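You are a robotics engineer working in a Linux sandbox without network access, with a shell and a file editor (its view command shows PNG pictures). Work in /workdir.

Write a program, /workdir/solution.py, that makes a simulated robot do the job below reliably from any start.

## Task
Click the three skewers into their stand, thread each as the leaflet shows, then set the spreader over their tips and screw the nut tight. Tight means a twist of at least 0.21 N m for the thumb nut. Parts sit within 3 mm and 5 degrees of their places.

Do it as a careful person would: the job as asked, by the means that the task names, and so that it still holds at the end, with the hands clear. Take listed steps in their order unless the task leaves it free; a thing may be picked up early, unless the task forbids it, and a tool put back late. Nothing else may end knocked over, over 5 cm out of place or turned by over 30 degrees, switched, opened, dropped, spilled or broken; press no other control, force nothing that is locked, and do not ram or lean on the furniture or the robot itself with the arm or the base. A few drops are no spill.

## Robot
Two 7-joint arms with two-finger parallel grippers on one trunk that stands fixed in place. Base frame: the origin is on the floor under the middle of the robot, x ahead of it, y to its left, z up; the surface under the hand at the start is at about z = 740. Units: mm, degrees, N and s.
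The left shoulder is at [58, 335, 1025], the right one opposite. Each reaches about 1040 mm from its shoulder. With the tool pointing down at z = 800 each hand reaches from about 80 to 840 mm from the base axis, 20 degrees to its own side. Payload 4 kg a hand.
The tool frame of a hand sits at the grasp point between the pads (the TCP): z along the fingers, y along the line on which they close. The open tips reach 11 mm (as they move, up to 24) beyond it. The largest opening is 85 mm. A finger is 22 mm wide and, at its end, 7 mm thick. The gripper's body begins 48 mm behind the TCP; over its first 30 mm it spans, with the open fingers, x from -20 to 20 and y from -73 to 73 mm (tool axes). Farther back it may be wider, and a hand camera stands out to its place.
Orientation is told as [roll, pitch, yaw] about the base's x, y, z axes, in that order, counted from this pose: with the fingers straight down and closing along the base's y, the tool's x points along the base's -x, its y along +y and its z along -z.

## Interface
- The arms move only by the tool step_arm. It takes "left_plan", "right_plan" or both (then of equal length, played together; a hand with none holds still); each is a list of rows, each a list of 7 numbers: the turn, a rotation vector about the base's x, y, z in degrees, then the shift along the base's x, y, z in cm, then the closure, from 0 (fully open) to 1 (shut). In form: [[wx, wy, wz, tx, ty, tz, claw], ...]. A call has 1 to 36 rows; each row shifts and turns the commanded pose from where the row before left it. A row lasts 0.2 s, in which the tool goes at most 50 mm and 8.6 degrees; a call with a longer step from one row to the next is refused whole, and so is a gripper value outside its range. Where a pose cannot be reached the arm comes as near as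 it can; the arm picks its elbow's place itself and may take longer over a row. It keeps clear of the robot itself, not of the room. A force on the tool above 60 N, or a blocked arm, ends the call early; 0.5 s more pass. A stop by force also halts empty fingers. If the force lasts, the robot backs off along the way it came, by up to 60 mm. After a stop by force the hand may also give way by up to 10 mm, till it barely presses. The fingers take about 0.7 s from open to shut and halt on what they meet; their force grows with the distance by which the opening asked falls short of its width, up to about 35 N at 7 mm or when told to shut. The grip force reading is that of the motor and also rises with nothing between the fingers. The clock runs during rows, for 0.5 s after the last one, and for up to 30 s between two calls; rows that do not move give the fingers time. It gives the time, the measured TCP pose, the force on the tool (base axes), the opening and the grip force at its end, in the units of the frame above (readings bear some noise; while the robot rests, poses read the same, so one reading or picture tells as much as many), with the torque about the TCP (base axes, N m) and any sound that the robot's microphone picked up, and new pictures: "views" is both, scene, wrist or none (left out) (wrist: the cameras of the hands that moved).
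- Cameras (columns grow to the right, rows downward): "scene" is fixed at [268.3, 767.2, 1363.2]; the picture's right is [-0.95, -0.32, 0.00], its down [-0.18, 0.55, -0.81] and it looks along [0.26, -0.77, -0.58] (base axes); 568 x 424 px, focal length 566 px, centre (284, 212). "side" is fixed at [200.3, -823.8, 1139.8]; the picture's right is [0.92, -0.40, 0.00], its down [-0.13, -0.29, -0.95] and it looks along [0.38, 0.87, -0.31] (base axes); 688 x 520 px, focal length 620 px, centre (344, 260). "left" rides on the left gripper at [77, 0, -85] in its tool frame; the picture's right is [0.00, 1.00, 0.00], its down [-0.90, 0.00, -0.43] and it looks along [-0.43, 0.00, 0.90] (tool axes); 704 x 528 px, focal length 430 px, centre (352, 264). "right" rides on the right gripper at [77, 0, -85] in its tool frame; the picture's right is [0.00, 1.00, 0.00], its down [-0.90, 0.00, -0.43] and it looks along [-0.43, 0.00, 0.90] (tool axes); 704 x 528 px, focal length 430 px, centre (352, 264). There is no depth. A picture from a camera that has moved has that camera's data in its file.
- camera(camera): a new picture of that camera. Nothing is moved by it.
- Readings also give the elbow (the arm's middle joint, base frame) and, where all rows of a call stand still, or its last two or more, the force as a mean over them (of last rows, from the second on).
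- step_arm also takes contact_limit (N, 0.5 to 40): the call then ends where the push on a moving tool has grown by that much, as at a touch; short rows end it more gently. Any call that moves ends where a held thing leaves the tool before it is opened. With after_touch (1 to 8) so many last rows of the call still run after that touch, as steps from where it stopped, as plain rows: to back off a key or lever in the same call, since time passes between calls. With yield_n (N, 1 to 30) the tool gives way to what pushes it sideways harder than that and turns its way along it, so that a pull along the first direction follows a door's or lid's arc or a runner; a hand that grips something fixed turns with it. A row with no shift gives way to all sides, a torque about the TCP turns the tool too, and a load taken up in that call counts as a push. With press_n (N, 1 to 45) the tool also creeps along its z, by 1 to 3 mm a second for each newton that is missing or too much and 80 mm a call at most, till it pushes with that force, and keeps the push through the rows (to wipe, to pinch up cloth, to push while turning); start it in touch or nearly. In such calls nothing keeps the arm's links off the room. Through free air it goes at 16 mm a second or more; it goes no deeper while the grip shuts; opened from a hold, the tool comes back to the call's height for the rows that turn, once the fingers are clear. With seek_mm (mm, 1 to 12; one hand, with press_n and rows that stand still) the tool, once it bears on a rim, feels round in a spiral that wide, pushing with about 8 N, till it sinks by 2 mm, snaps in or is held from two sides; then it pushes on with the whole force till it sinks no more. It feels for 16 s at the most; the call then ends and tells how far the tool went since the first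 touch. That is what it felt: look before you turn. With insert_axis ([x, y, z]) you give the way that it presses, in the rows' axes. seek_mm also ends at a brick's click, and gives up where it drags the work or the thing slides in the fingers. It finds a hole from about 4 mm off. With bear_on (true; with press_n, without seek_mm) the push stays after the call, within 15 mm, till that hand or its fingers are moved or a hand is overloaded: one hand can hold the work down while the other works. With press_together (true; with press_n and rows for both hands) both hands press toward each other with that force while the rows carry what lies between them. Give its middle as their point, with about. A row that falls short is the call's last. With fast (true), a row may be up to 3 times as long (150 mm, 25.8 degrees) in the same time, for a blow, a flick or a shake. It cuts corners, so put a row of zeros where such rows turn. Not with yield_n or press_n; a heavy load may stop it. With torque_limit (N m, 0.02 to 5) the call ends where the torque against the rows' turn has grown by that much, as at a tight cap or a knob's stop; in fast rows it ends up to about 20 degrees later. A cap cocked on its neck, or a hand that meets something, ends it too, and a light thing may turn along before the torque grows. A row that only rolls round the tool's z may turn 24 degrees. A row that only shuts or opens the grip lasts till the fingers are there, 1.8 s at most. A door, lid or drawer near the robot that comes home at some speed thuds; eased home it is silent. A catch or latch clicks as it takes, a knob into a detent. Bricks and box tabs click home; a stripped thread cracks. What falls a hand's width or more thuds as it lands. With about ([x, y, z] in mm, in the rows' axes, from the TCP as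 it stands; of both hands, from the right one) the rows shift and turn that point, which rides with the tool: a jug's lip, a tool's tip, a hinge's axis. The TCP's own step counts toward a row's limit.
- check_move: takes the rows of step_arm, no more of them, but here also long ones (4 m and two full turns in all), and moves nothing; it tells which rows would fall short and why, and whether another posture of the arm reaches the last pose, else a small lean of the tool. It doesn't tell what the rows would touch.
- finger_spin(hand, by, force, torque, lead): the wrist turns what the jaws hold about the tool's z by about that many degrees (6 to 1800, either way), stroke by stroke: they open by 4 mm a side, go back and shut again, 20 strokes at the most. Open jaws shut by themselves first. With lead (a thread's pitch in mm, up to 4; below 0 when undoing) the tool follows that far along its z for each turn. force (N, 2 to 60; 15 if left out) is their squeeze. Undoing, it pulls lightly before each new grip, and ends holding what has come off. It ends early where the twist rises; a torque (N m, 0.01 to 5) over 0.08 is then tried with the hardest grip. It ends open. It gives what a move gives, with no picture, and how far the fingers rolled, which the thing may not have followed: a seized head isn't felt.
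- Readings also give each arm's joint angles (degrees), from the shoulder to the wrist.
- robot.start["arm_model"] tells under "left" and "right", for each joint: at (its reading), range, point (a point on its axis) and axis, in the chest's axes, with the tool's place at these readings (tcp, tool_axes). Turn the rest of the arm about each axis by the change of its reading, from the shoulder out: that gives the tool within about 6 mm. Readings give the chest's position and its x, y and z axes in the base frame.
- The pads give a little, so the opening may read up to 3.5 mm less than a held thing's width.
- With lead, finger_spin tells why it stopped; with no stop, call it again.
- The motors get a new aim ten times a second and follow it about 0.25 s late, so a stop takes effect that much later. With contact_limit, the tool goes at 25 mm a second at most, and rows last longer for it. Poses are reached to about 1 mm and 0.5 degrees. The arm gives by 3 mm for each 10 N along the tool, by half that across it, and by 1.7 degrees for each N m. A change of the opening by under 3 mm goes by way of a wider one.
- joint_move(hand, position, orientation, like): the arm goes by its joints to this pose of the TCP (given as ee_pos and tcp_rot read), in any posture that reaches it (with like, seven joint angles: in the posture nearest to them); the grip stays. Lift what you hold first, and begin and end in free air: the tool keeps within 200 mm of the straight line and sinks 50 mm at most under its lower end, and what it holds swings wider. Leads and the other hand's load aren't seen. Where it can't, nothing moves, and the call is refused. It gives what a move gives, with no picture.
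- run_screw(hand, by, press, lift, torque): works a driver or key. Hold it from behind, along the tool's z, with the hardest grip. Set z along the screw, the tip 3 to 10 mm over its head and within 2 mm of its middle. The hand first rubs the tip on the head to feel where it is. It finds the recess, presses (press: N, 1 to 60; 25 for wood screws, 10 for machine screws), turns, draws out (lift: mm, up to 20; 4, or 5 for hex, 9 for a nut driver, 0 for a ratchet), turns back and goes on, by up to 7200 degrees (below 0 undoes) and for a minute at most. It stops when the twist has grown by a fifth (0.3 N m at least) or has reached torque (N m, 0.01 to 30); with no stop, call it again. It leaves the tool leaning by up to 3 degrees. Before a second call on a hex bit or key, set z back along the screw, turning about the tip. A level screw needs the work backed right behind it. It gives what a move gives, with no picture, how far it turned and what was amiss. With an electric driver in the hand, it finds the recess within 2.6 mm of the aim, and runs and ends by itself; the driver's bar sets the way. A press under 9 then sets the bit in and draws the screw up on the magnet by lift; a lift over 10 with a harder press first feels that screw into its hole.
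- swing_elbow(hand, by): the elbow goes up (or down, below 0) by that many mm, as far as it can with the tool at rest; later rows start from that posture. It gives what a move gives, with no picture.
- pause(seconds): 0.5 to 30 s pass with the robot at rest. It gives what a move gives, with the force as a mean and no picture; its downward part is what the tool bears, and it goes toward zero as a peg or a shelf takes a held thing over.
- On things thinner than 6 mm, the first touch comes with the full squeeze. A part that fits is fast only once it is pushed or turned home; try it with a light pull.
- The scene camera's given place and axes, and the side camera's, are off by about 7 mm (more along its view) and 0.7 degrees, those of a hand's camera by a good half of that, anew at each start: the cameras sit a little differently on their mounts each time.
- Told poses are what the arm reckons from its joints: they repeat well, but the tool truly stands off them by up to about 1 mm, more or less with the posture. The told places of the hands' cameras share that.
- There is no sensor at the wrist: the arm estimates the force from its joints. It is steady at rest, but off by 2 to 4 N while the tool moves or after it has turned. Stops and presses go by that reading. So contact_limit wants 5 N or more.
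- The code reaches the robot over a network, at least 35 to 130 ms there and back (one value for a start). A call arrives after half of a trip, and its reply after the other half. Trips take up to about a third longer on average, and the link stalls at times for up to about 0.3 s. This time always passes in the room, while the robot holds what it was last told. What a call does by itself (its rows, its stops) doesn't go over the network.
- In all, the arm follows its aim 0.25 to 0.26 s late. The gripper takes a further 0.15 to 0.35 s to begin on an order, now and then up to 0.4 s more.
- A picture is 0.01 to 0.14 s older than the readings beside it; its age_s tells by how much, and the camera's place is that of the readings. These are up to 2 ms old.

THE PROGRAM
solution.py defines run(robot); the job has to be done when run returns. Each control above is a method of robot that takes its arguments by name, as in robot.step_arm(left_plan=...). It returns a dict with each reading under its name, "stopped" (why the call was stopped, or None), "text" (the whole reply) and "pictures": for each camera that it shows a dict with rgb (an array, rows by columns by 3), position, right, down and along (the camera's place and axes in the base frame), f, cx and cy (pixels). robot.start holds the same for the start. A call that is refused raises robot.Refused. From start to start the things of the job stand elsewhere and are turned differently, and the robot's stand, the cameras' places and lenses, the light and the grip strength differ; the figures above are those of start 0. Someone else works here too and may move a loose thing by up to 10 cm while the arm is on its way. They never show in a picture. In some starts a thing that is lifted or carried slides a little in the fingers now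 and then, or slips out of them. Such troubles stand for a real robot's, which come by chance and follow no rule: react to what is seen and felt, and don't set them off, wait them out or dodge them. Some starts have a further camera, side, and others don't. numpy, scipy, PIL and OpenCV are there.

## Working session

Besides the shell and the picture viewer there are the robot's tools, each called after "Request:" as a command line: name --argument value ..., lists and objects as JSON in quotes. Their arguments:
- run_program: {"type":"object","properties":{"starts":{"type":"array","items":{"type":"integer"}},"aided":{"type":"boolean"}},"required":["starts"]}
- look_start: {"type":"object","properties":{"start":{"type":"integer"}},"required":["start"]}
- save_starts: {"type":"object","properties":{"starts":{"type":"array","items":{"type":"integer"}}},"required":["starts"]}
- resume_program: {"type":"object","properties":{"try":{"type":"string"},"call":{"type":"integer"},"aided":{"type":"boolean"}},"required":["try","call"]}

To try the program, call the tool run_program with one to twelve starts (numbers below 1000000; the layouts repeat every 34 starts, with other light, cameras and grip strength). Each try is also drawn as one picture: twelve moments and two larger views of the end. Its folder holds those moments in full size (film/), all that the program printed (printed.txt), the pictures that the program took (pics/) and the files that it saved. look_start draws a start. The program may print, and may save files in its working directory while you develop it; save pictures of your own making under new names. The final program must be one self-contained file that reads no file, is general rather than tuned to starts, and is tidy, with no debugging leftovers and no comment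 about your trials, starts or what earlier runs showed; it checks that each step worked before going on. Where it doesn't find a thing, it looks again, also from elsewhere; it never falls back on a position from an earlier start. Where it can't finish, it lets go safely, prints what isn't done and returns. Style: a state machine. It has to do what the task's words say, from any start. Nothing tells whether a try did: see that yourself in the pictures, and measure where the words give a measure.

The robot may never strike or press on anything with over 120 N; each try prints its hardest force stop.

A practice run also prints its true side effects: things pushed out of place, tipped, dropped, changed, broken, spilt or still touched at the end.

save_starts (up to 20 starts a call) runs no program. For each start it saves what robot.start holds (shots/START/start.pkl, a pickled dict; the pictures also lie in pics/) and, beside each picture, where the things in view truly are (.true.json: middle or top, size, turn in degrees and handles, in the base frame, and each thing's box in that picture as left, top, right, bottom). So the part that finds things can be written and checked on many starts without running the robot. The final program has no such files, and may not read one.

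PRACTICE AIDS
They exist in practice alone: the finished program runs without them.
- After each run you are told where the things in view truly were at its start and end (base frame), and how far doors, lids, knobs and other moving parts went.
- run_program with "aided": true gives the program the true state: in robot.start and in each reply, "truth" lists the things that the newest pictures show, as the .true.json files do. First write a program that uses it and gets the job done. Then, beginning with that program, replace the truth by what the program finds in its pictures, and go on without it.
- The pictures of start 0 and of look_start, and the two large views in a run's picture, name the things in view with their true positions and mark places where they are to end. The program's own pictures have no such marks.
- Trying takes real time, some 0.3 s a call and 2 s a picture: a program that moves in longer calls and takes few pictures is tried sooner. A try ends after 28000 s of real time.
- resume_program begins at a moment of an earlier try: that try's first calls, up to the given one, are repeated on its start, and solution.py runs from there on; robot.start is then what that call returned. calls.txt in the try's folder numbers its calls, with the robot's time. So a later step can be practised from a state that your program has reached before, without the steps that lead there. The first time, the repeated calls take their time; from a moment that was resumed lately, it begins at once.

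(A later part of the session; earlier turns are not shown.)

```bash
cd /workdir && cat src/p3.py
```

```text
# ---------------------------------------------------------------- the parts

AROUND = np.arange(0.0, 360.0, 10.0)
SOCKETS = 52 * toward(np.array([0.0, 120.0, 240.0]))    # in the frame of the stand, and of the spreader
SOCKET_TOP, SOCKET_FLOOR, SHOULDER, STUD_TOP = 28.0, 7.5, 128.0, 155.0
SKEWER_LENGTH, SKEWER_POINT = 129.0, 13.0
SKEWER_TIP = SOCKET_FLOOR + SKEWER_LENGTH
BLOCK_HOLES = np.array([[-42.0, 0, 14], [0, 0, 14], [42, 0, 14]])
BLOCK_DEPTH = 24.0


def body(section, profile):
    """Vertices of a solid: the section's radii, drawn in by each (inset, height) of the profile."""
    radii = np.broadcast_to(section, AROUND.shape)
    return np.vstack([(radii - inset)[:, None] * toward(AROUND) + UP * z for inset, z in profile])


def rounded(height, radius):
    return [(radius * (1 - np.cos(a)), side * (height / 2 - radius + radius * np.sin(a)))
            for a in np.radians([0, 20, 40, 65, 90]) for side in (1, -1)]


def squircle(half):
    return half / (abs(toward(AROUND)) ** 4.8).sum(1) ** (1 / 4.8)


def facing(curve, eye):
    """A level loop drawn on a part's top, moved to its underside when the eye is there."""
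    points, tangents = curve
    return (points, tangents) if eye[2] > 0 else (points * [1, 1, -1], -tangents)


def solid_outline(vertices, cue, mouth_height):
    """A convex part's silhouette and the mouth of its hole."""
    mouth = loop(circle(UP * mouth_height, 3.85, 16)[0][::-1])

    def outline(eye):
        return [join([silhouette(vertices, eye)] + [facing(mouth, eye)] * int(abs(unit(eye)[2]) > 0.4), cue)]
    return outline


def flanks(foot, radius, low, high, eye, count):
    """Both edges of an upright round rod between two heights."""
    side = radius * unit(np.cross(UP, eye - foot))
    return [line(foot + side + low * UP, foot + side + high * UP, count),
            line(foot - side + high * UP, foot - side + low * UP, count)]


def shaft_outline(low, high):
    """The stretch of a skewer between two heights over its middle."""
    return lambda eye: [join(flanks(np.zeros(3), 2.5, low, high, eye, 36), "any")]


def shrimp_outline(eye):
    """The shrimp is a flattened tube, curled round its hole and tapering from head to tail."""
    rays = unit(eye / SHRIMP_SQUASH - SHRIMP_SPINE)
    out = SHRIMP_GIRTH * unit(np.cross(np.gradient(SHRIMP_SPINE, axis=0), rays))
    onward, arc = np.cross(rays, out), np.radians([[25], [50], [75]])
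    head, tail = (SHRIMP_SPINE[i] + out[i] * np.cos(arc) + stretch * onward[i] * np.sin(arc)
                  for i, stretch in ((0, -0.9), (-1, 1.0)))
    back = np.vstack([head[::-1], SHRIMP_SPINE + out, tail]) * SHRIMP_SQUASH
    belly = (SHRIMP_SPINE - out)[-6:3:-2] * SHRIMP_SQUASH
    return [(curve, unit(np.gradient(curve, axis=0)), cue) for curve, cue in ((back, "red"), (belly, "any"))]


def nut_outline(eye):
    face = [facing(circle(UP * 8, radius, 28), eye) for radius in (13.7, 4.2)]
    return [(*silhouette(KNURL, eye, 40), "yellow"), join(face, "any")]


def block_outline(eye):
    return [(*silhouette(BLOCK_BODY, eye, 40), "any"), (*silhouette(BLOCK_BODY[1::2], eye, 40), "any"),
            join([circle(hole, 3.2, 10) for hole in BLOCK_HOLES], "dark")]


def spreader_outline(eye):
    curves = [circle(UP * 7.5, 11.0), circle(UP * 7.5, 4.15, 12)]
    for ring in SOCKETS:
        out, level = unit(ring), UP * -3.7
        side = 4.3 * np.cross(UP, out)
        rim = circle(ring + level, 8.5)
        clear = (rim[0] - ring) @ out > -6
        curves += [(rim[0][clear], rim[1][clear]), circle(ring + level, 3.3, 10),
                   line(18 * out - side + level, 42 * out - side + level, 8),
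                   line(42 * out + side + level, 18 * out + side + level, 8)]
    return [join(curves, "any")]


def stand_outline(done, dressed=False):
    """The stand after these steps: dish, post, bare sockets and skewers; if dressed, the topmost parts too."""
    tops = {step.socket: step for step in done if step.kind is not SKEWER}
    bare = [join([circle(SOCKETS[i] + UP * SOCKET_TOP, 9.3)], "bright") for i in range(3) if i not in tops]

    def outline(eye):
        rods = flanks(np.zeros(3), 6.5, 30, SHOULDER - 3, eye, 12)
        for i in (step.socket for step in done if step.kind is SKEWER):
            covered = tops[i].seat.p[2] + tops[i].kind.height / 2 if i in tops else SOCKET_TOP
            rods += flanks(SOCKETS[i], 2.5, covered + 2, SKEWER_TIP - SKEWER_POINT, eye, 10)
        parts = [(top.seat(points), tangents @ top.seat.R.T, cue) for top in tops.values() if dressed
                 for points, tangents, cue in top.kind.outline(top.seat.inverse()(eye))]
        return [(*silhouette(DISH, eye, 140), "dark"), join(rods, "dark")] + bare + parts
    return outline


@dataclass(eq=False)
class Kind:
    """A kind of loose part, described about its middle with its hole along z."""
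    name: str
    width: float    # between the pads
    height: float
    period: float    # the turn about z after which it looks the same; 0 for a round part
    shape: np.ndarray
    outline: object
    colour: object = None    # tells from (light, red, yellow) where the part may be
    mark: tuple = (11, 26)    # radius of its coloured patch, and of a ring that is clear of that colour
    mark_at: tuple = (0, 0, 0)
    bites: tuple = ()    # how far the pads may reach below its middle, best first


DISH = np.vstack([circle(UP * z, 85, 120)[0] for z in (0.5, 14)])
STAND_PARTS = [body(6.5, [(0, 6), (0, SHOULDER)]), body(4, [(0, SHOULDER), (0, STUD_TOP)])] + [
    body(9.5, [(0, 6), (0, SOCKET_TOP)]) + socket for socket in SOCKETS]
BLOCK_BODY = np.array(list(itertools.product((-62, 62), (-24, 24), (-14, 14))), float)
SAUSAGE_BODY = body(16.1, rounded(21, 2.7))
PEPPER_BODY = body(squircle(15.7), rounded(10, 1.8))
ONION_SKIN = body(squircle(14.3), [(0, 5)])
TOMATO_BODY = body(14.4, [(4.2 * (z / 12) ** 2 + 0.4 * (z / 12) ** 4, z) for z in range(-12, 13, 2)])
SHRIMP_GIRTH, SHRIMP_CURL = (np.interp(np.linspace(0, 5, 36), range(6), knots)[:, None] for knots in (
    (8.5, 8.5, 8.2, 7.7, 6.5, 3.8), (12.6, 13.2, 12.3, 11.8, 10.8, 10.5)))
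SHRIMP_SQUASH = np.array([1, 1, 0.765])
SHRIMP_SPINE = SHRIMP_CURL * toward(np.linspace(-4, 295.5, 36)) + UP * (SHRIMP_GIRTH - 8.25)
SHRIMP_BODY = body(np.interp(AROUND, (0, 56, 176, 236, 300, 320, 345), (21, 21.7, 19.5, 17.3, 14, 15, 21)), rounded(13, 5))
KNURL = body(14.4, [(0, 6.5), (0, -3.3)])
SPREADER_BODY = np.vstack([body(12, [(0, 7.5)])] + [body(8.5, [(0, -7.5)]) + ring for ring in SOCKETS])

SAUSAGE = Kind("sausage", 33.5, 21, 0, SAUSAGE_BODY, solid_outline(SAUSAGE_BODY, "red", 9.4),
               lambda l, r, y: (r > 0.07) & (r < 0.5) & (y < 0.14) & (y > -0.02), bites=(8.5, 6, 3.5))
PEPPER = Kind("pepper", 32, 10, 90, PEPPER_BODY, solid_outline(PEPPER_BODY, "green", 3.8),
              lambda l, r, y: (r < -0.05) & (r < -y), bites=(4.6, 3.2, 1.8, 0))
SHRIMP = Kind("shrimp", 40, 13, 360, SHRIMP_BODY, shrimp_outline,
              lambda l, r, y: (r > 0.15) & (r < 0.85) & (y > 0.2), (4.5, 24), (2.5, -8.5, 0), bites=(7.1, 5.7, 4.4, 3))
ONION = Kind("onion", 30, 13, 90, body(squircle(15), rounded(13, 2)), solid_outline(ONION_SKIN, "red", 5),
             lambda l, r, y: (r > 0.1) & (y < -0.03), bites=(5.6, 4, 2.5, 1))
TOMATO = Kind("tomato", 28.4, 24, 0, TOMATO_BODY, solid_outline(TOMATO_BODY, "red", 12.1),
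              lambda l, r, y: (r > 0.75) & (y > 0.1), bites=(9, 7, 5))
NUT = Kind("nut", 28.9, 16, 0, body(14.3, [(0, 8), (0, -8)]), nut_outline,
           lambda l, r, y: (y > 0.4) & (r > -0.9 * y) & (r < 0.15), bites=(3.5, 1.5))
SPREADER = Kind("spreader", 24, 15, 120, SPREADER_BODY, spreader_outline,
                lambda l, r, y: (abs(r) < 0.08) & (y < 0.12), (10, 28), bites=(2, 0.5))
BLOCK = Kind("block", 44, 28, 180, BLOCK_BODY, block_outline,
             lambda l, r, y: (r > 0.03) & (r < 0.25) & (y > 0.2), (45, 85))
SKEWER = Kind("skewer", 4.8, SKEWER_LENGTH, 0, body(2.5, [(0, z) for z in np.linspace(-64.5, 64.5, 9)]),
              shaft_outline(-44, 46), bites=(0, -10, -20, 12, -30, 24))
LAYERS = (SAUSAGE, PEPPER, SHRIMP, ONION, TOMATO)    # the leaflet's order, from the bottom up


@dataclass(eq=False)
class Thing:
    kind: Kind
    pose: Frame
    support: float = 1.0

    @property
    def vertices(self):
        return self.pose(self.kind.shape)

    @property
    def rise(self):
        """How far the top lies over the middle."""
        return self.vertices[:, 2].max() - self.pose.p[2]

    def overlaps(self, other):
        return (self.kind is SKEWER) == (other.kind is SKEWER) and apart(self.pose.p, other.pose.p) < 20


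@dataclass(eq=False)
class Step:
    kind: Kind
    seat: Frame    # where the part is to end, in the frame of the stand
    socket: int = None


def list_steps():
    steps = [Step(SKEWER, upright(SOCKETS[i] + UP * (SKEWER_TIP - SKEWER_LENGTH / 2)), i) for i in range(3)]
    level = SOCKET_TOP
    for kind in LAYERS:
        steps += [Step(kind, upright(SOCKETS[i] + UP * (level + kind.height / 2), 120 * i - 90), i) for i in range(3)]
        level += kind.height
    return steps + [Step(SPREADER, upright(UP * (SHOULDER + SPREADER.height / 2))),
                    Step(NUT, upright(UP * (SHOULDER + SPREADER.height + NUT.height / 2)))]


STEPS = list_steps()


# ---------------------------------------------------------------- finding things on the table

CELL = 1.5
CORNER = np.array([180.0, -620.0])
GRID = np.dstack([*np.meshgrid(np.arange(CORNER[0], 1040, CELL), np.arange(CORNER[1], 620, CELL), indexing="ij")])
GRID = np.dstack([GRID, np.full(GRID.shape[:2], TABLE)])
BOARD, DISH_FLOOR = 6.0, 6.0


def cells(points):
    index = np.rint((np.asarray(points)[..., :2] - CORNER) / CELL).astype(int)
    return index[..., 0].clip(0, GRID.shape[0] - 1), index[..., 1].clip(0, GRID.shape[1] - 1)


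def disc(radius, hollow=0.0):
    span = np.arange(-int(radius / CELL), int(radius / CELL) + 1) * CELL
    distance = np.hypot(*np.meshgrid(span, span))
    return np.uint8((distance <= radius) & (distance >= hollow))


def bar(angle, radius, hollow=0.0):
    """The cells of a disc that lie on the line through its middle at this azimuth."""
    cover = disc(radius, hollow)
    offsets = np.indices(cover.shape).transpose(1, 2, 0) - len(cover) // 2
    return cover * (abs(offsets @ toward(angle + 90)[:2]) <= 0.5)


def share(mask, kernel):
    return cv2.filter2D(np.float32(mask), -1, np.float32(kernel / kernel.sum()))


def regions(mask, opening, least_area):
    """Contours of the mask's large patches, once everything thinner than the opening is gone."""
    mask = cv2.morphologyEx(np.uint8(mask), cv2.MORPH_OPEN, disc(opening / 2))
    contours = cv2.findContours(mask, cv2.RETR_EXTERNAL, cv2.CHAIN_APPROX_NONE)[0]
    return [c for c in contours if cv2.contourArea(c) * CELL ** 2 > least_area]


def filled(polygon):
    return cv2.fillPoly(np.zeros(GRID.shape[:2], np.uint8), [np.int32(np.rint(polygon))], 1) > 0


def mosaic(views):
    """The table from above as (light, red, yellow), and where it was seen."""
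    total, weights = 0, 1e-30
    for view in views:
        ground = GRID + UP * BOARD
        burnt = view.sample(view.project(ground), view.rgb).max(2) > 247
        nearness = np.exp(-np.linalg.norm(GRID[..., :2] - view.eye[:2], axis=2) / 40)
        weight = (view.shows(ground) * nearness * np.where(burnt, 0.003, 1))[..., None]
        total, weights = total + view.colours(ground) * weight, weights + weight
    return cv2.GaussianBlur(total / weights, (0, 0), 0.7).transpose(2, 0, 1), weights[..., 0] > 1e-20


def find_boards(views, red, yellow):
    """Corners of the cutting boards, whose wood is yellower than the table's."""
    corners = np.array([[150, 57, 0], [-150, 57, 0], [-150, -57, 0], [150, -57, 0]], float)
    edges = [join([line(a, b, 30) for a, b in zip(corners, np.roll(corners, -1, 0))], "yellow")]
    wood = (yellow > 0.15) & (yellow < 0.37) & (abs(red + 0.04) < 0.07)
    evidence = np.float32(wood * ((yellow - np.median(yellow[wood]) - 0.03) / 0.02).clip(-1, 1))[::2, ::2]
    span = np.arange(-60, 61) * 2 * CELL
    offsets = np.dstack([*np.meshgrid(span, span, indexing="ij"), np.zeros((121, 121))])
    scores = []
    for yaw in range(0, 180, 3):
        beyond = (abs(offsets @ turn(UP * yaw)) - corners[0])[..., :2].max(2)
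        scores.append(share(evidence, beyond < 0) - 0.5 * share(evidence, (beyond > 0) & (beyond < 12)))
    scores, boards = np.array(scores), []
    while scores.max() > 0.4 and len(boards) < 2:
        k, i, j = np.unravel_index(scores.argmax(), scores.shape)
        start = upright(GRID[2 * i, 2 * j] + UP * BOARD, 3 * k)
        boards.append(fit(views, lambda eye: edges, start, [4, 4, 0.01, 0.01, 0.01, 2]).pose(corners))
        scores[:, (abs(start.inverse()(GRID[::2, ::2])) - 1.8 * corners[0])[..., :2].max(2) < 0] = 0
    return boards


def within(point, radius):
    return np.linalg.norm(GRID[..., :2] - point[:2], axis=2) < radius


def find_stand(views, done, yaw=0.0):
    """The stand's pose, by way of its dark dish; None if the views do not show it."""
    (light, red, yellow), seen = mosaic(views)
    dark = seen & (light < 0.62 * np.median(light[seen])) & (abs(yellow) < 0.1) & (abs(red) < 0.15)
    roundness = share(dark, disc(82)) - share(dark, disc(105, 90))
    dish = GRID[np.unravel_index(roundness.argmax(), seen.shape)]
    views = sorted(views, key=lambda v: apart(v.eye, dish) - 500 * v.shows(DISH + dish).mean())[:1]
    starts = [upright(dish, yaw + change) for change in range(-60, 60, 8)]
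    found = best_fit(views, stand_outline(done, dressed=True), starts, [8, 8, 0.3, 0.05, 0.05, 10], 7)
    return found.pose if found.support > 0.5 else None


class Terrain:
    """Heights over the table of what is not handled: boards, tray, cloth, leaflets and the like."""

    def __init__(self, views, dish):
        (_, red, yellow), seen = mosaic(views)
        self.boards, self.clutter = np.zeros((2, *seen.shape), np.float32)
        self.foreign = ~seen
        for corners in find_boards(views, red, yellow):
            self.boards[filled((corners[:, 1::-1] - CORNER[::-1]) / CELL)] = BOARD
        elsewhere = seen & ~within(dish, 95)
        for contour in regions(elsewhere & (red > 0.35), 8, 4000):
            self.foreign |= filled(contour)
            self.clutter[filled(contour)] = 30
        for contour in regions(elsewhere & (yellow < 0.125) & (abs(red) < 0.06), 8, 4500):
            patch = filled(cv2.convexHull(contour))
            inside = ndimage.distance_transform_edt(patch) * CELL
            behind = GRID[..., 0] - GRID[..., 0][patch].min()
            stands_up = GRID[..., 0][patch].min() > dish[0] + 100
            self.clutter[patch] = (8 + 1.8 * behind if stands_up else np.where(inside > 12, 32, 8))[patch]
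            self.foreign |= patch
        self.place_dish(dish)

    def place_dish(self, dish):
        self.ground = np.maximum(self.boards, np.float32(DISH_FLOOR * within(dish, 85)))
        rim = np.float32(14 * (within(dish, 86) & ~within(dish, 78)))
        self.heights = np.maximum.reduce([self.ground, rim, self.clutter * self.foreign])


def resting_poses(kind, point, tumbled=False):
    """Poses to try for a part whose coloured patch is seen at point."""
    yaws = np.arange(0, kind.period, 15 if kind in (SPREADER, BLOCK) else 30) if kind.period else [0]
    turns = [turn(UP * yaw) for yaw in yaws]
    if tumbled and kind in (SAUSAGE, TOMATO, NUT):
        turns += [turn(toward(a) * lean) for lean, step in ((22, 60), (55, 45), (88, 45)) for a in range(0, 360, step)]
    if tumbled and kind is SHRIMP:
        turns += [R @ turn([0, 180, 0]) for R in turns]
    slack = (-9, 0, 9) if kind is BLOCK else (0,)
    return [Frame(R, point - R @ kind.mark_at + s * R[:, 0]) for R in turns for s in slack]


def window_of(view, allowed):
    """The part of the grid round the allowed cells that a view shows."""
    inside = np.nonzero(allowed[::8, ::8] & view.shows(GRID[::8, ::8]))
    return tuple(slice(max(8 * min(i, default=0) - 60, 0), 8 * max(i, default=0) + 60) for i in inside)


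def spot(view, kinds, terrain, allowed):
    """The parts of these kinds that a view shows within the allowed cells."""
    window = window_of(view, allowed)
    level = GRID[window] + UP * 14
    seen, colours = view.shows(level), view.colours(level).transpose(2, 0, 1)
    things = []
    for kind in kinds:
        mask = seen & kind.colour(*colours)
        score = share(mask, disc(kind.mark[0])) - share(mask, disc(kind.mark[1] + 5, kind.mark[1]))
        score = cv2.GaussianBlur(score, (0, 0), 2)
        peaks = (score > 0.3) & (score == ndimage.maximum_filter(score, 21)) & allowed[window]
        for point in level[peaks][np.argsort(-score[peaks])[:12]]:
            height = TABLE + terrain.ground[cells(point)] + kind.height / 2
            point = view.eye + (point - view.eye) * (height - view.eye[2]) / (point[2] - view.eye[2])
            found = best_fit([view], kind.outline, resting_poses(kind, point), [6, 6, 0.4, 1, 1, 20], 8 if kind is BLOCK else 5)
            if found.support < 0.75 and kind in LAYERS + (NUT,):
                tipped = best_fit([view], kind.outline, resting_poses(kind, point, True), [6, 6, 1, 15, 15, 20])
                found = tipped if tipped.support > found.support + 0.08 else found
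            if found.support > 0.55 and view.shows(found.pose(kind.shape)).mean() > 0.8:
                things.append(Thing(kind, found.pose, found.support))
    return things


def ridges(view, points, step):
    """How far each point of a grid is grey and stands out from the two that lie a step to its sides."""
    light, red, yellow = view.colours(points).transpose(2, 0, 1)
    grey = view.shows(points) * ((0.18 - np.maximum(abs(yellow), abs(red))) / 0.06).clip(0, 1)
    tone = np.dstack([np.log(light + 20) / 0.25, red / 0.2, yellow / 0.1])
    a, b = (tone - np.roll(tone, way * np.int32(np.rint(step)), (0, 1)) for way in (1, -1))
    return grey * (a * b).sum(2).clip(0, 1)


def spot_fallen_skewers(view, allowed):
    """Skewers that lie about: thin grey lines of the right length."""
    window = window_of(view, allowed)
    level, scores = GRID[window] + UP * 8, []
    for angle in range(0, 180, 3):
        ridge = ridges(view, level, 6 / CELL * toward(angle + 90)[:2])
        scores.append(share(ridge, bar(angle, 62)) - share(ridge, bar(angle, 100, 72)))
    score, angles = np.max(scores, 0), 3 * np.argmax(scores, 0)
    peaks = (score > 0.6) & (score == ndimage.maximum_filter(score, 41)) & allowed[window]
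    return [Thing(SKEWER, Frame(swing(UP, toward(angle)), point), support)
            for point, angle, support in zip(level[peaks], angles[peaks], score[peaks])]


def distinct(things):
    """Keeps the clearest sighting of each spot."""
    kept = []
    for thing in sorted(things, key=lambda t: -t.support):
        if not any(thing.overlaps(other) for other in kept):
            kept.append(thing)
    return kept


def measure(views, thing, terrain):
    """A loose part's exact pose from close views, the last of which counts most; None if it is not there."""
    kind, pose = thing.kind, thing.pose
    uneven = np.ptp(terrain.heights[cells(pose(1.2 * kind.shape))]) > 2
    if kind is not BLOCK and (uneven or pose.lean > 10 or thing.support < 0.75):
        level = swing(pose.axis, UP) @ pose.R
        starts = [pose] + [Frame(turn(toward(a) * 16) @ level, pose.p) for a in range(0, 360, 90)]
        if pose.lean > 35 or thing.support < 0.75:
            starts += resting_poses(kind, pose(kind.mark_at), tumbled=True)
        pose = best_fit(views, kind.outline, starts, [5, 5, 4, 12, 12, 15], 4).pose
    if pose.lean < (3 if kind in (SPREADER, NUT) else 7 if uneven or kind is not SAUSAGE else 15):
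        near = terrain.ground[cells(circle(pose.p, 5, 8)[0])]
        height = TABLE + near[abs(pose.p[2] - kind.height / 2 - TABLE - near).argmin()] + kind.height / 2
        height = height if pose.p[2] < height + 4 else pose.p[2]
        pose = Frame(swing(pose.axis, UP * np.sign(pose.axis[2])) @ pose.R, at_height(pose.p, height))
    found = fit(views[-1:], kind.outline, pose, [3, 3, 0.01, 0.01, 0.01, 10], (4, 3, 2, 1, 0.6))
    return found.pose if found.support > 0.45 else None


def trace_rod(view, pose):
    """Follows a lying skewer's grey line near a pose. Gives its two ends, on that level, and their widths."""
    along, across = np.arange(-100, 100, 0.5), np.arange(-20, 20, 0.5)
    strips = [pose.p + along[:, None, None] * toward(angle) + across[:, None] * toward(angle + 90)
              for angle in azimuth(pose.axis) + np.arange(-9, 9.1, 0.5)]
    marks = np.array([ridges(view, strip, (0, 11)) for strip in strips])
    score = ndimage.uniform_filter1d(marks[:, abs(along) < 55].mean(1), 7)[:, 12:-12]
    best, column = np.unravel_index(score.argmax(), score.shape)
    strip, mark = (a[best][:, column + 5:column + 20] for a in (strips, marks))
    width = mark.sum(1) / 2
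    runs = ndimage.label(ndimage.binary_closing(width > 0.7, np.ones(14)))[0]
    rows = np.flatnonzero(runs == 1 + np.bincount(runs, minlength=2)[1:].argmax())
    if len(rows) < 160:
        return None
    centres = (strip * mark[..., None]).sum(1)[rows] / (2 * width[rows, None] + 1e-9)
    slope, origin = np.polyfit(rows, centres, 1, w=width[rows])
    return origin + rows[[0, -1], None] * slope, np.array([width[rows[:14]].mean(), width[rows[-14:]].mean()])


def measure_fallen(views, thing, terrain):
    """A fallen skewer's pose from a view from aside and one from above; None if it is not there."""
    traces = [trace_rod(view, thing.pose) for view in views]
    if not all(traces):
        return None
    (aside, above), eyes = (ends - view.eye for (ends, _), view in zip(traces, views)), [view.eye for view in views]
    normal = np.cross(*aside)
    heights = eyes[1][2] + above[:, 2] * (normal @ (eyes[0] - eyes[1])) / (above @ normal)
    floor = TABLE + terrain.ground[cells(eyes[1] + above)] + 2.5
    heights = np.where(heights > floor + 6, heights - 1.5, floor)
    foot, point = (eyes[1] + above * ((heights - eyes[1][2]) / above[:, 2])[:, None])[np.argsort(-traces[0][1] - traces[1][1])]
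    fits = abs(np.linalg.norm(point - foot) - SKEWER_LENGTH) < 25
    return Frame(swing(UP, point - foot), (foot + point) / 2) if fits else None


def measure_held(view, thing):
    """A part's exact pose between the fingers, where it may have slid or swung; None if it is not seen."""
    kind, pose = thing.kind, thing.pose
    axes = axes_about(pose.axis, view.tool.R[:, 1])
    twists = (0, -20, 20) if kind in (SHRIMP, SPREADER) else (0,)
    starts = [Frame(turn(pose.axis * twist) @ pose.R, pose.p) for twist in twists]
    kept = best_fit([view], kind.outline, starts, [3, 1, 0.02, 0.02, 0.02, 8], 4, axes)
    starts = [Frame(turn(axes[:, 1] * pitch) @ kept.pose.R, kept.pose.p - UP * sag)
              for pitch in (0, -25, 25) for sag in (0, 6)]
    slid = best_fit([view], kind.outline, starts, [4, 1, 4, 0.02, 12, 8], 4, axes)
    found = slid if slid.support > kept.support + 0.07 else kept
    return found.pose if found.support > 0.45 else None


class Scene:
    """What is known of the table: the terrain, the stand with the steps done, and the loose parts."""

    def __init__(self, terrain, stand):
        self.terrain, self.stand = terrain, stand
        self.done, self.loose = [], []
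        self.block, self.full_holes = None, {0, 1, 2}

    def skewer_in(self, hole):
        return Thing(SKEWER, upright(self.block.pose(BLOCK_HOLES[hole]) + UP * (SKEWER_LENGTH / 2 - BLOCK_DEPTH)))

    def things(self):
        return self.loose + ([self.block, *map(self.skewer_in, self.full_holes)] if self.block else [])

    def assembly(self):
        return [self.stand(part) for part in STAND_PARTS + [step.seat(step.kind.shape) for step in self.done]]

    def solids(self, but=None):
        """The vertices of every part that stands on the terrain."""
        others = [t for t in self.things() if not (but and t.kind is but.kind and apart(t.pose.p, but.pose.p) < 5)]
        return self.assembly() + [thing.vertices for thing in others]

    def remove(self, thing):
        if thing in self.loose:
            self.loose.remove(thing)
        elif thing.kind is SKEWER:
            self.full_holes = {hole for hole in self.full_holes if not thing.overlaps(self.skewer_in(hole))}

    def review(self, views, area):
        """Replaces what is remembered of an area by what the views show there."""
        allowed, seen = area & ~self.terrain.foreign, []
        for view in views:
            for part in self.assembly():
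                view.hide(part)
            seen += spot(view, LAYERS + (NUT, SPREADER, BLOCK), self.terrain, allowed)
            if self.block and len(self.done) + len(self.full_holes) < 3:
                seen += self.stray_skewers(view, allowed)
            self.loose = [t for t in self.loose if not (area[cells(t.vertices)] & view.shows(t.vertices)).all()]
        self.loose = [old for old in self.loose if not any(old.overlaps(new) for new in seen)]
        self.loose += distinct(thing for thing in seen if thing.kind is not BLOCK)
        for block in distinct(thing for thing in seen if thing.kind is BLOCK)[:1]:
            if self.block and abs(wrap(block.pose.yaw - self.block.pose.yaw)) > 90:
                block.pose = upright(block.pose.p, block.pose.yaw + 180)
            self.block = block

    def stray_skewers(self, view, allowed):
        """Notes skewers that have slipped back into the block, and gives those that lie about."""
        for hole in range(3):
            pose = self.skewer_in(hole).pose
            standing = best_fit([view], shaft_outline(-38, 50), [pose], [2, 2, 0.01, 2, 2, 0.01], 3)
            if standing.support > 0.6 and angle_between(view.eye - pose.p, UP) > 15:
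                self.full_holes.add(hole)
        for hole in self.full_holes:
            view.hide(self.skewer_in(hole).vertices)
        return spot_fallen_skewers(view, cv2.erode(np.uint8(allowed & within(self.stand.p, 330)), disc(6)) > 0)

    def sight_stand(self, view):
        """The stand's pose as a view shows it, or None. It is loose on the table and may have moved."""
        old = self.stand
        starts = [upright(old.p, old.yaw + change) for change in (0, -10, 10)] + [old + 10 * toward(a) for a in AROUND[::6]]
        rough = best_fit([view], stand_outline(self.done, dressed=True), starts, [4, 4, 0.3, 0.02, 0.02, 3])
        pose = rough.pose if rough.support > 0.42 else find_stand([view], self.done, old.yaw)
        if not pose:
            return None
        yaw = old.yaw if abs(wrap(pose.yaw - old.yaw)) < 2.5 and len(self.done) > 3 else pose.yaw
        fine = fit([view], stand_outline(self.done), upright(pose.p, yaw), [2, 2, 0.3, 0.02, 0.02, 0.02], (1.5, 1, 0.6))
        return upright(at_height(fine.pose.p, TABLE), yaw)

    def track_stand(self, view):
        pose = self.sight_stand(view)
        if pose:
            self.stand = pose
            self.terrain.place_dish(pose.p)
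        return pose is not None


def measure_skewer(view, scene, pose, tool):
    """A held skewer's pose from the other hand's view, which is tied to the stand; None if it is not seen."""
    stand = scene.sight_stand(view)
    if not stand:
        return None
    offset, axes = stand.p - scene.stand.p, axes_about(pose.axis, tool.R[:, 1])
    pads = pose.inverse()(tool([0, 0, 24]))[2]
    pivot = pose([0, 0, pads]) + offset
    starts = [Frame(R, pivot + axes[:, 0] * shift - pads * R[:, 2])
              for R in (turn(axes[:, 1] * lean) @ pose.R for lean in (0, -4, 4, -9, 9)) for shift in (0, -4, 4)]
    found = best_fit([view], shaft_outline(-62, pads - 14), starts, [5, 0.01, 0.01, 0.01, 4, 0.01], 2.5, axes)
    return found.pose + -offset if found.support > 0.45 else None


def find_seated(view, scene, step):
    """The pose, in the stand's frame, of a step's part if the view shows it in its place; else None."""
    kind, stand = step.kind, scene.sight_stand(view) or scene.stand
    seat = stand @ step.seat
    yaws = np.arange(0, kind.period, 30) if kind in LAYERS and kind.period else [0]
    found = best_fit([view], kind.outline, [upright(seat.p, seat.yaw + yaw) for yaw in yaws], [1.5, 1.5, 2, 1, 1, 15], 3)
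    if kind in LAYERS:
        top = found.pose(circle(UP * (kind.height / 2 - 1), 9.5, 36)[0])
        seen = found.support > 0.45 and kind.colour(*view.colours(top[None]).T).mean() > 0.05
    else:
        seen = found.support > 0.55 and abs(found.pose.p[2] - seat.p[2]) < 4
    return stand.inverse() @ found.pose if seen and apart(found.pose.p, seat.p) < 5 else None
```

```bash
cd /workdir && cat src/p4.py src/p5.py
```

```text
# ---------------------------------------------------------------- planning

UPPER_ARM, FOREARM, HAND, REACH = 421.0, 315.0, 309.0, 728.0
ALOFT = TABLE + STUD_TOP + 15    # hands and their loads travel above this
OPEN = 85.0
RELEASE = 10.0    # how much wider than a part the fingers go to let go of it


def wrist_offset(side, tool):
    """From the shoulder to the wrist."""
    return tool.p - HAND * tool.axis - [58, 335 * SIDES[side], 1025]


def strain(side, tool):
    """How hard a pose is on an arm: 0 is easy, and 1 the most that is asked of it."""
    offset = wrist_offset(side, tool)
    span, hinge = np.linalg.norm(offset), unit(np.cross(UP, offset))
    dip = np.arccos(np.clip((span ** 2 + FOREARM ** 2 - UPPER_ARM ** 2) / (2 * span * FOREARM), -1, 1))
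    forearm = turn(hinge * np.degrees(dip)) @ unit(offset)
    bend = angle_between(forearm, tool.axis)
    droop = 90 - angle_between(np.cross(hinge, forearm), tool.axis)
    twist = angle_between(swing(forearm, tool.axis) @ hinge, -tool.R[:, 1])
    roll = angle_between(np.cross(forearm, tool.axis), -tool.R[:, 1]) * min(bend / 30, 1)
    return max(0, (span - 640) / (REACH - 640), (330 - span) / 80, (bend - 85) / 25, (30 - droop) / 50,
               (twist - 40) / 115, (roll - 90) / 70)


def effort(side, *tools):
    """The cost of these poses: their strain, and how far the wrist crosses over to the other arm's side."""
    worst = max(strain(side, tool) for tool in tools)
    crossing = max(0, -SIDES[side] * tools[0]([0, 0, -HAND])[1])
    return 2.5 * worst ** 2 + crossing / 150 if worst <= 1 else np.inf


def within_reach(side, tool):
    """The pose, drawn level toward the shoulder as far as the arm's length demands."""
    offset = wrist_offset(side, tool)
    room = np.sqrt(REACH ** 2 - offset[2] ** 2) / np.hypot(*offset[:2])
    return tool + at_height(offset, 0) * min(room - 1, 0)


@functools.cache
def hand_points(opening):
    """Points all over the hand, in the tool frame: fingers, palm, knuckles, body, camera and wrist."""
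    boxes = finger_boxes(opening) + [
        ((-20, 20), (-37, 37), (-78, -48)), ((-14, 14), (-69, 69), (-95, -56)), ((-45, 45), (-45, 45), (-150, -78)),
        ((-58, -45), (-30, 30), (-112, -78)), ((45, 100), (-45, 45), (-112, -80)), ((-48, 48), (-40, 40), (-300, -295))]
    points = []
    for box in boxes:
        ticks = [np.linspace(a, b, int(abs(b - a) / 8) + 2) for a, b in box]
        lattice = np.array(list(itertools.product(*ticks)))
        points.append(lattice[(lattice[..., None] == box).any((1, 2))])
    return np.vstack(points)


class Relief:
    """Heights of all that a hand has to keep off, with a tight margin and with a roomy one."""

    def __init__(self, scene, but=None):
        heights = scene.terrain.heights
        for vertices in scene.solids(but):
            hull = cv2.convexHull(np.int32(np.column_stack(cells(vertices)[::-1])))
            top = float(vertices[:, 2].max() - TABLE)
            heights = np.maximum(heights, cv2.fillConvexPoly(np.zeros_like(heights), hull, top))
        self.tight = np.maximum(cv2.dilate(heights, disc(1.6)), cv2.dilate((heights + 4) * (heights > 112), disc(4.6)))
        self.roomy = cv2.dilate(self.tight, disc(4.6))

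    def lift(self, points, roomy=False):
        """How far the points have to rise to be clear."""
        return float((TABLE + (self.roomy if roomy else self.tight)[cells(points)] - points[:, 2]).max())


@functools.cache
def holds(kind):
    """Ways to take a part, cheapest first, as (cost, the tool's pose in the part's frame)."""
    if kind is SHRIMP:
        headings = {heading: abs(wrap(heading - 90, 180)) ** 0.5 / 2.5 for heading in range(0, 360, 15)}
    else:
        headings = dict.fromkeys(range(0, 360, 90 if kind.period == 90 else 15), 0)
    tip, ways = fingertip(kind.width), []
    for (rank, bite), tilt in itertools.product(enumerate(kind.bites), range(-60, 91 if kind is SKEWER else 61, 10)):
        ahead, _, down = attitude(0, tilt) * [[1], [1], [-1]]
        foremost, lowest = (7 * abs(way[0]) + (tip - 4) * way[2] + 4 for way in (ahead, down))
        places = {0: ahead @ [np.clip(10 * down[0], -5, 5), 0, tip - 6]}
        if kind is SKEWER and tilt >= 50:    # lying down, it is only reached by the very edge of the pads
            places.update({1: foremost - 6, 2: foremost - 3.2})
        for (heading, cost), (risk, place) in itertools.product(headings.items(), places.items()):
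            R, middle = attitude(heading, tilt), place * ahead + (lowest - bite) * down
            ways.append((cost + rank + risk + ((tilt - 15) / 30) ** 2, Frame(R, -R @ middle)))
    return sorted(ways, key=lambda way: way[0])


def stances(thing):
    """The poses that describe a part equally well and whose z could end upward."""
    pose, flip = thing.pose, Frame(turn([0, 180, 0]), np.zeros(3))
    if not thing.kind.period:
        pose = Frame(swing(UP, pose.axis) @ turn(UP * azimuth(pose.axis) * (pose.lean > 5)), pose.p)
    if thing.kind not in LAYERS:
        return [pose]
    return [stance for stance in (pose, pose @ flip) if stance.axis[2] > -0.3]


@dataclass
class Plan:
    cost: float = np.inf
    tool: Frame = None
    side: str = None
    opening: float = None
    thing: Thing = None
    hold: Frame = None


def best_opening(kind, tool, relief):
    """The cost and the opening with which the fingers come down best on both sides of a part."""
    if relief.lift(tool(hand_points(kind.width))) > 1:
        return np.inf, None
    options = [(np.inf, None)]
    for cost, play in ((0, 26), (0.2, 18), (0.7, 12), (1.6, 7)):
        points = tool(hand_points(kind.width + play))
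        if relief.lift(points) <= 1:
            options.append((cost + np.clip(relief.lift(points, roomy=True) - 1, 0, 3) / 3, kind.width + play))
    return min(options)


def plan_grasp(thing, relief, way_there, way_on):
    """The best grasp of a part, given the costs way_there(side, tool) and way_on(side, hold)."""
    best = Plan()
    for (base, hold), stance in itertools.product(holds(thing.kind), stances(thing)):
        tool = stance @ hold
        if base > best.cost or tool.axis[2] > -0.4:
            continue
        squeeze, opening = best_opening(thing.kind, tool, relief)
        for side in SIDES:
            cost = base + squeeze + way_there(side, tool)
            if cost < best.cost:
                cost += effort(side, tool, tool + UP * 40)
            if cost < best.cost:
                cost += way_on(side, hold)
            if cost < best.cost:
                best = Plan(cost, tool, side, opening, thing, hold)
    return best


def plan_placing(side, kind, hold, seat, leeway, relief, like=None, inertia=0.0):
    """The best pose in which to let go of a held part: on its seat, or up to leeway above it.

    inertia is the cost of a quarter turn away from the pose like.
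    """
    best = Plan()
    for yaw in range(0, 360, 120 if kind is SPREADER else 15):
        tool = seat @ upright(np.zeros(3), yaw) @ hold
        askew = abs(wrap(yaw, kind.period)) if kind.period else 0
        cost = (askew > 0) + askew / 180 + (inertia * turn_between(tool, like) / 90 if like else 0)
        if cost > best.cost:
            continue
        drop = max(0, *(relief.lift(tool(hand_points(kind.width + play))) - 1 for play in (0, RELEASE)))
        if drop <= leeway:
            tool += UP * drop
            cost += drop / 80 + effort(side, tool, tool + UP * (leeway - drop + 30))
            best = Plan(cost, tool) if cost < best.cost else best
    return best


def free_spots(scene, relief, kind):
    """A few level places with room round them, on which a part can be set down."""
    uneven = cv2.morphologyEx(relief.tight, cv2.MORPH_GRADIENT, disc(3)) > 0
    room = ndimage.distance_transform_edt(~(uneven | scene.terrain.foreign | (relief.tight > BOARD))) * CELL
    score, spots = np.minimum(room, 90) - np.linalg.norm(GRID - [560, 0, TABLE], axis=2) / 12, []
    score[(GRID[..., 0] < 350) | (room < abs(kind.shape[:, :2]).max() + 14)] = -np.inf
    while len(spots) < 5 and score.max() > -np.inf:
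        cell = np.unravel_index(score.argmax(), score.shape)
        spots.append(upright(GRID[cell] + UP * (scene.terrain.ground[cell] + kind.height / 2)))
        score[within(GRID[cell], 130)] = -np.inf
    return spots


def plan_vantage(side, point, bearing, rods):
    """A pose from which a hand's camera sees a point from the side, about along a bearing and past these rods."""
    best = Plan()
    for heading in np.arange(0, -121, -5) * SIDES[side]:
        R = attitude(heading + 180, -15)
        tool = Frame(R, point - 320 * attitude(heading, 50)[:, 2] - R @ [77, 0, -85])
        in_line = sum(max(0, 1 - abs(np.cross(toward(heading), rod - point)[2]) / 20) for rod in rods)
        cost = effort(side, tool) / 2 + (wrap(heading - bearing, 180) / 25) ** 2 + 3 * in_line
        best = Plan(cost, tool) if cost < best.cost else best
    return best


# ---------------------------------------------------------------- the arms

HOME = np.array([480.0, 430.0, 1010.0])    # of the left hand; the right one's lies opposite
EASY_POSTURE = [-13, 19, 0, 90, 0, 71, 13]    # joint angles at home, with the elbow straight up


class Setback(Exception):
    """A step did not work."""


class Arm:
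    """One arm with its gripper and its camera."""

    def __init__(self, robot, side):
        self.robot, self.side = robot, side
        self.note(robot.start)
        self.aim = self.tool
        self.asked_opening = min(self.opening, OPEN)
        self.load, self.hold = None, None    # the kind of part held, and the tool's pose in its frame
        picture = robot.start["pictures"][side]
        axes = Rotation.from_matrix(np.column_stack([picture[key] for key in ("right", "down", "along")]))
        self.camera = Camera(self.tool.inverse() @ Frame(axes.as_matrix(), picture["position"]))

    def note(self, reply):
        self.reply = reply
        turned = Rotation.from_euler("xyz", reply[self.side + "_tcp_rot"], degrees=True).as_matrix()
        self.tool = Frame(turned @ np.diag([-1.0, 1.0, -1.0]), reply[self.side + "_ee_pos"])
        self.opening, self.joints = reply[self.side + "_opening"], reply[self.side + "_joint angles"]

    @property
    def held(self):
        return Thing(self.load, self.tool @ self.hold.inverse())

    def grips(self, kind):
        return 0.7 * kind.width < self.opening < kind.width + 5

    def heard(self, sound):
        return sound in str(self.reply.get("heard"))

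    def play(self, steps, **options):
        """Runs rows of turns and shifts. Tells whether the call was stopped."""
        rows = [[*map(float, step), float(1 - self.asked_opening / OPEN)] for step in steps]
        self.note(self.robot.step_arm(**{self.side + "_plan": rows}, **options))
        if self.reply["stopped"] or "press_n" in options:
            self.aim = self.tool
        if self.load and self.opening < 2.5:
            name, self.load = self.load.name, None
            raise Setback(f"the {name} left the fingers")
        return bool(self.reply["stopped"])

    def rest(self, rows=3, **options):
        self.play(np.zeros((rows, 6)), **options)

    def set_opening(self, opening):
        self.asked_opening = opening
        self.rest(1)

    def let_go(self):
        width, self.load = self.load.width, None
        self.set_opening(max(width, self.opening) + RELEASE)

    def look(self):
        self.rest(views="wrist")
        self.aim = self.tool
        return View(self.reply["pictures"][self.side], self.camera, self.tool, self.opening)

    def coordinates(self, tool, twist=0.0):
        """Place, tilt and heading of a pose, the heading wound to about this twist of the wrist."""
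        tilt = swing(-UP, tool.axis)
        expected = azimuth(wrist_offset(self.side, tool)) + twist
        return np.r_[tool.p, rotvec_of(tilt), expected + wrap(azimuth(tilt.T @ tool.R[:, 0]) - expected)]

    def steps_to(self, goals, stride):
        roll, bend, spin = self.joints[4:]
        twist = -SIDES[self.side] * (spin + roll * np.cos(np.radians(bend)))
        stations = [self.coordinates(self.aim, twist)] + [self.coordinates(goal) for goal in goals]
        poses = [self.aim]
        for a, b in zip(stations, stations[1:]):
            turning = np.linalg.norm((b - a)[3:6]) + abs(b[6] - a[6])
            count = int(max(np.linalg.norm((b - a)[:3]) / stride, turning / 8) + 0.999)
            poses += [within_reach(self.side, Frame(turn(c[3:6]) @ attitude(c[6], 0), c[:3]))
                      for c in np.linspace(a, b, count + 1)[1:]]
        self.aim = poses[-1]
        return [np.r_[rotvec_of(b.R @ a.R.T), (b.p - a.p) / 10] for a, b in zip(poses, poses[1:])]

    def move(self, *goals, stride=38):
        """Goes through free air by way of these poses."""
        steps = self.steps_to(goals, stride)
        for first in range(0, len(steps), 36):
            if self.play(steps[first:first + 36]):
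                raise Setback(f"the {self.side} arm was stopped: {self.reply['stopped']}")
        if np.linalg.norm(self.aim.p - self.tool.p) > 8 or turn_between(self.aim, self.tool) > 4:
            self.aim = self.tool
            raise Setback(f"the {self.side} arm fell short")

    def lower(self, goal):
        """Goes slowly to a pose and stops at a touch. Gives the distance that was left."""
        self.play(self.steps_to([goal], 5)[:36], contact_limit=8)
        return self.tool.p[2] - goal.p[2]

    def feel_in(self):
        """Presses down lightly and feels round for a hole."""
        self.rest(5, press_n=10, seek_mm=4, insert_axis=[0, 0, -1])

    def aloft(self, tool):
        """The pose at the height at which hand and load just pass over everything."""
        lowest = tool(hand_points(0))[:, 2].min()
        if self.load:
            slip = 30 if self.load is SKEWER else 0
            lowest = min(lowest, (tool @ self.hold.inverse())(self.load.shape)[:, 2].min() - slip)
        return tool + UP * (ALOFT - lowest)

    def raised(self, tool):
        return max(tool, self.aloft(tool), key=lambda pose: pose.p[2])

    def travel(self, goal):
        self.move(self.raised(self.aim), self.raised(goal), goal)

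    def park(self):
        """Goes home, and there unwinds the elbow if it has wandered."""
        home = Frame(attitude(0, 0), HOME * [1, SIDES[self.side], 1])
        if apart(home.p, self.aim.p) < 10 and turn_between(home, self.aim) < 5:
            return
        try:
            self.travel(home)
        finally:
            if not self.load and self.tool.p[2] > ALOFT + 80 and abs(self.joints[2]) > 20:
                self.unwind(home)

    def unwind(self, home):
        with contextlib.suppress(self.robot.Refused):
            self.note(self.robot.joint_move(hand=self.side, position=home.p.tolist(), orientation=[0, 0, 180], like=EASY_POSTURE))
            self.aim = self.tool
```

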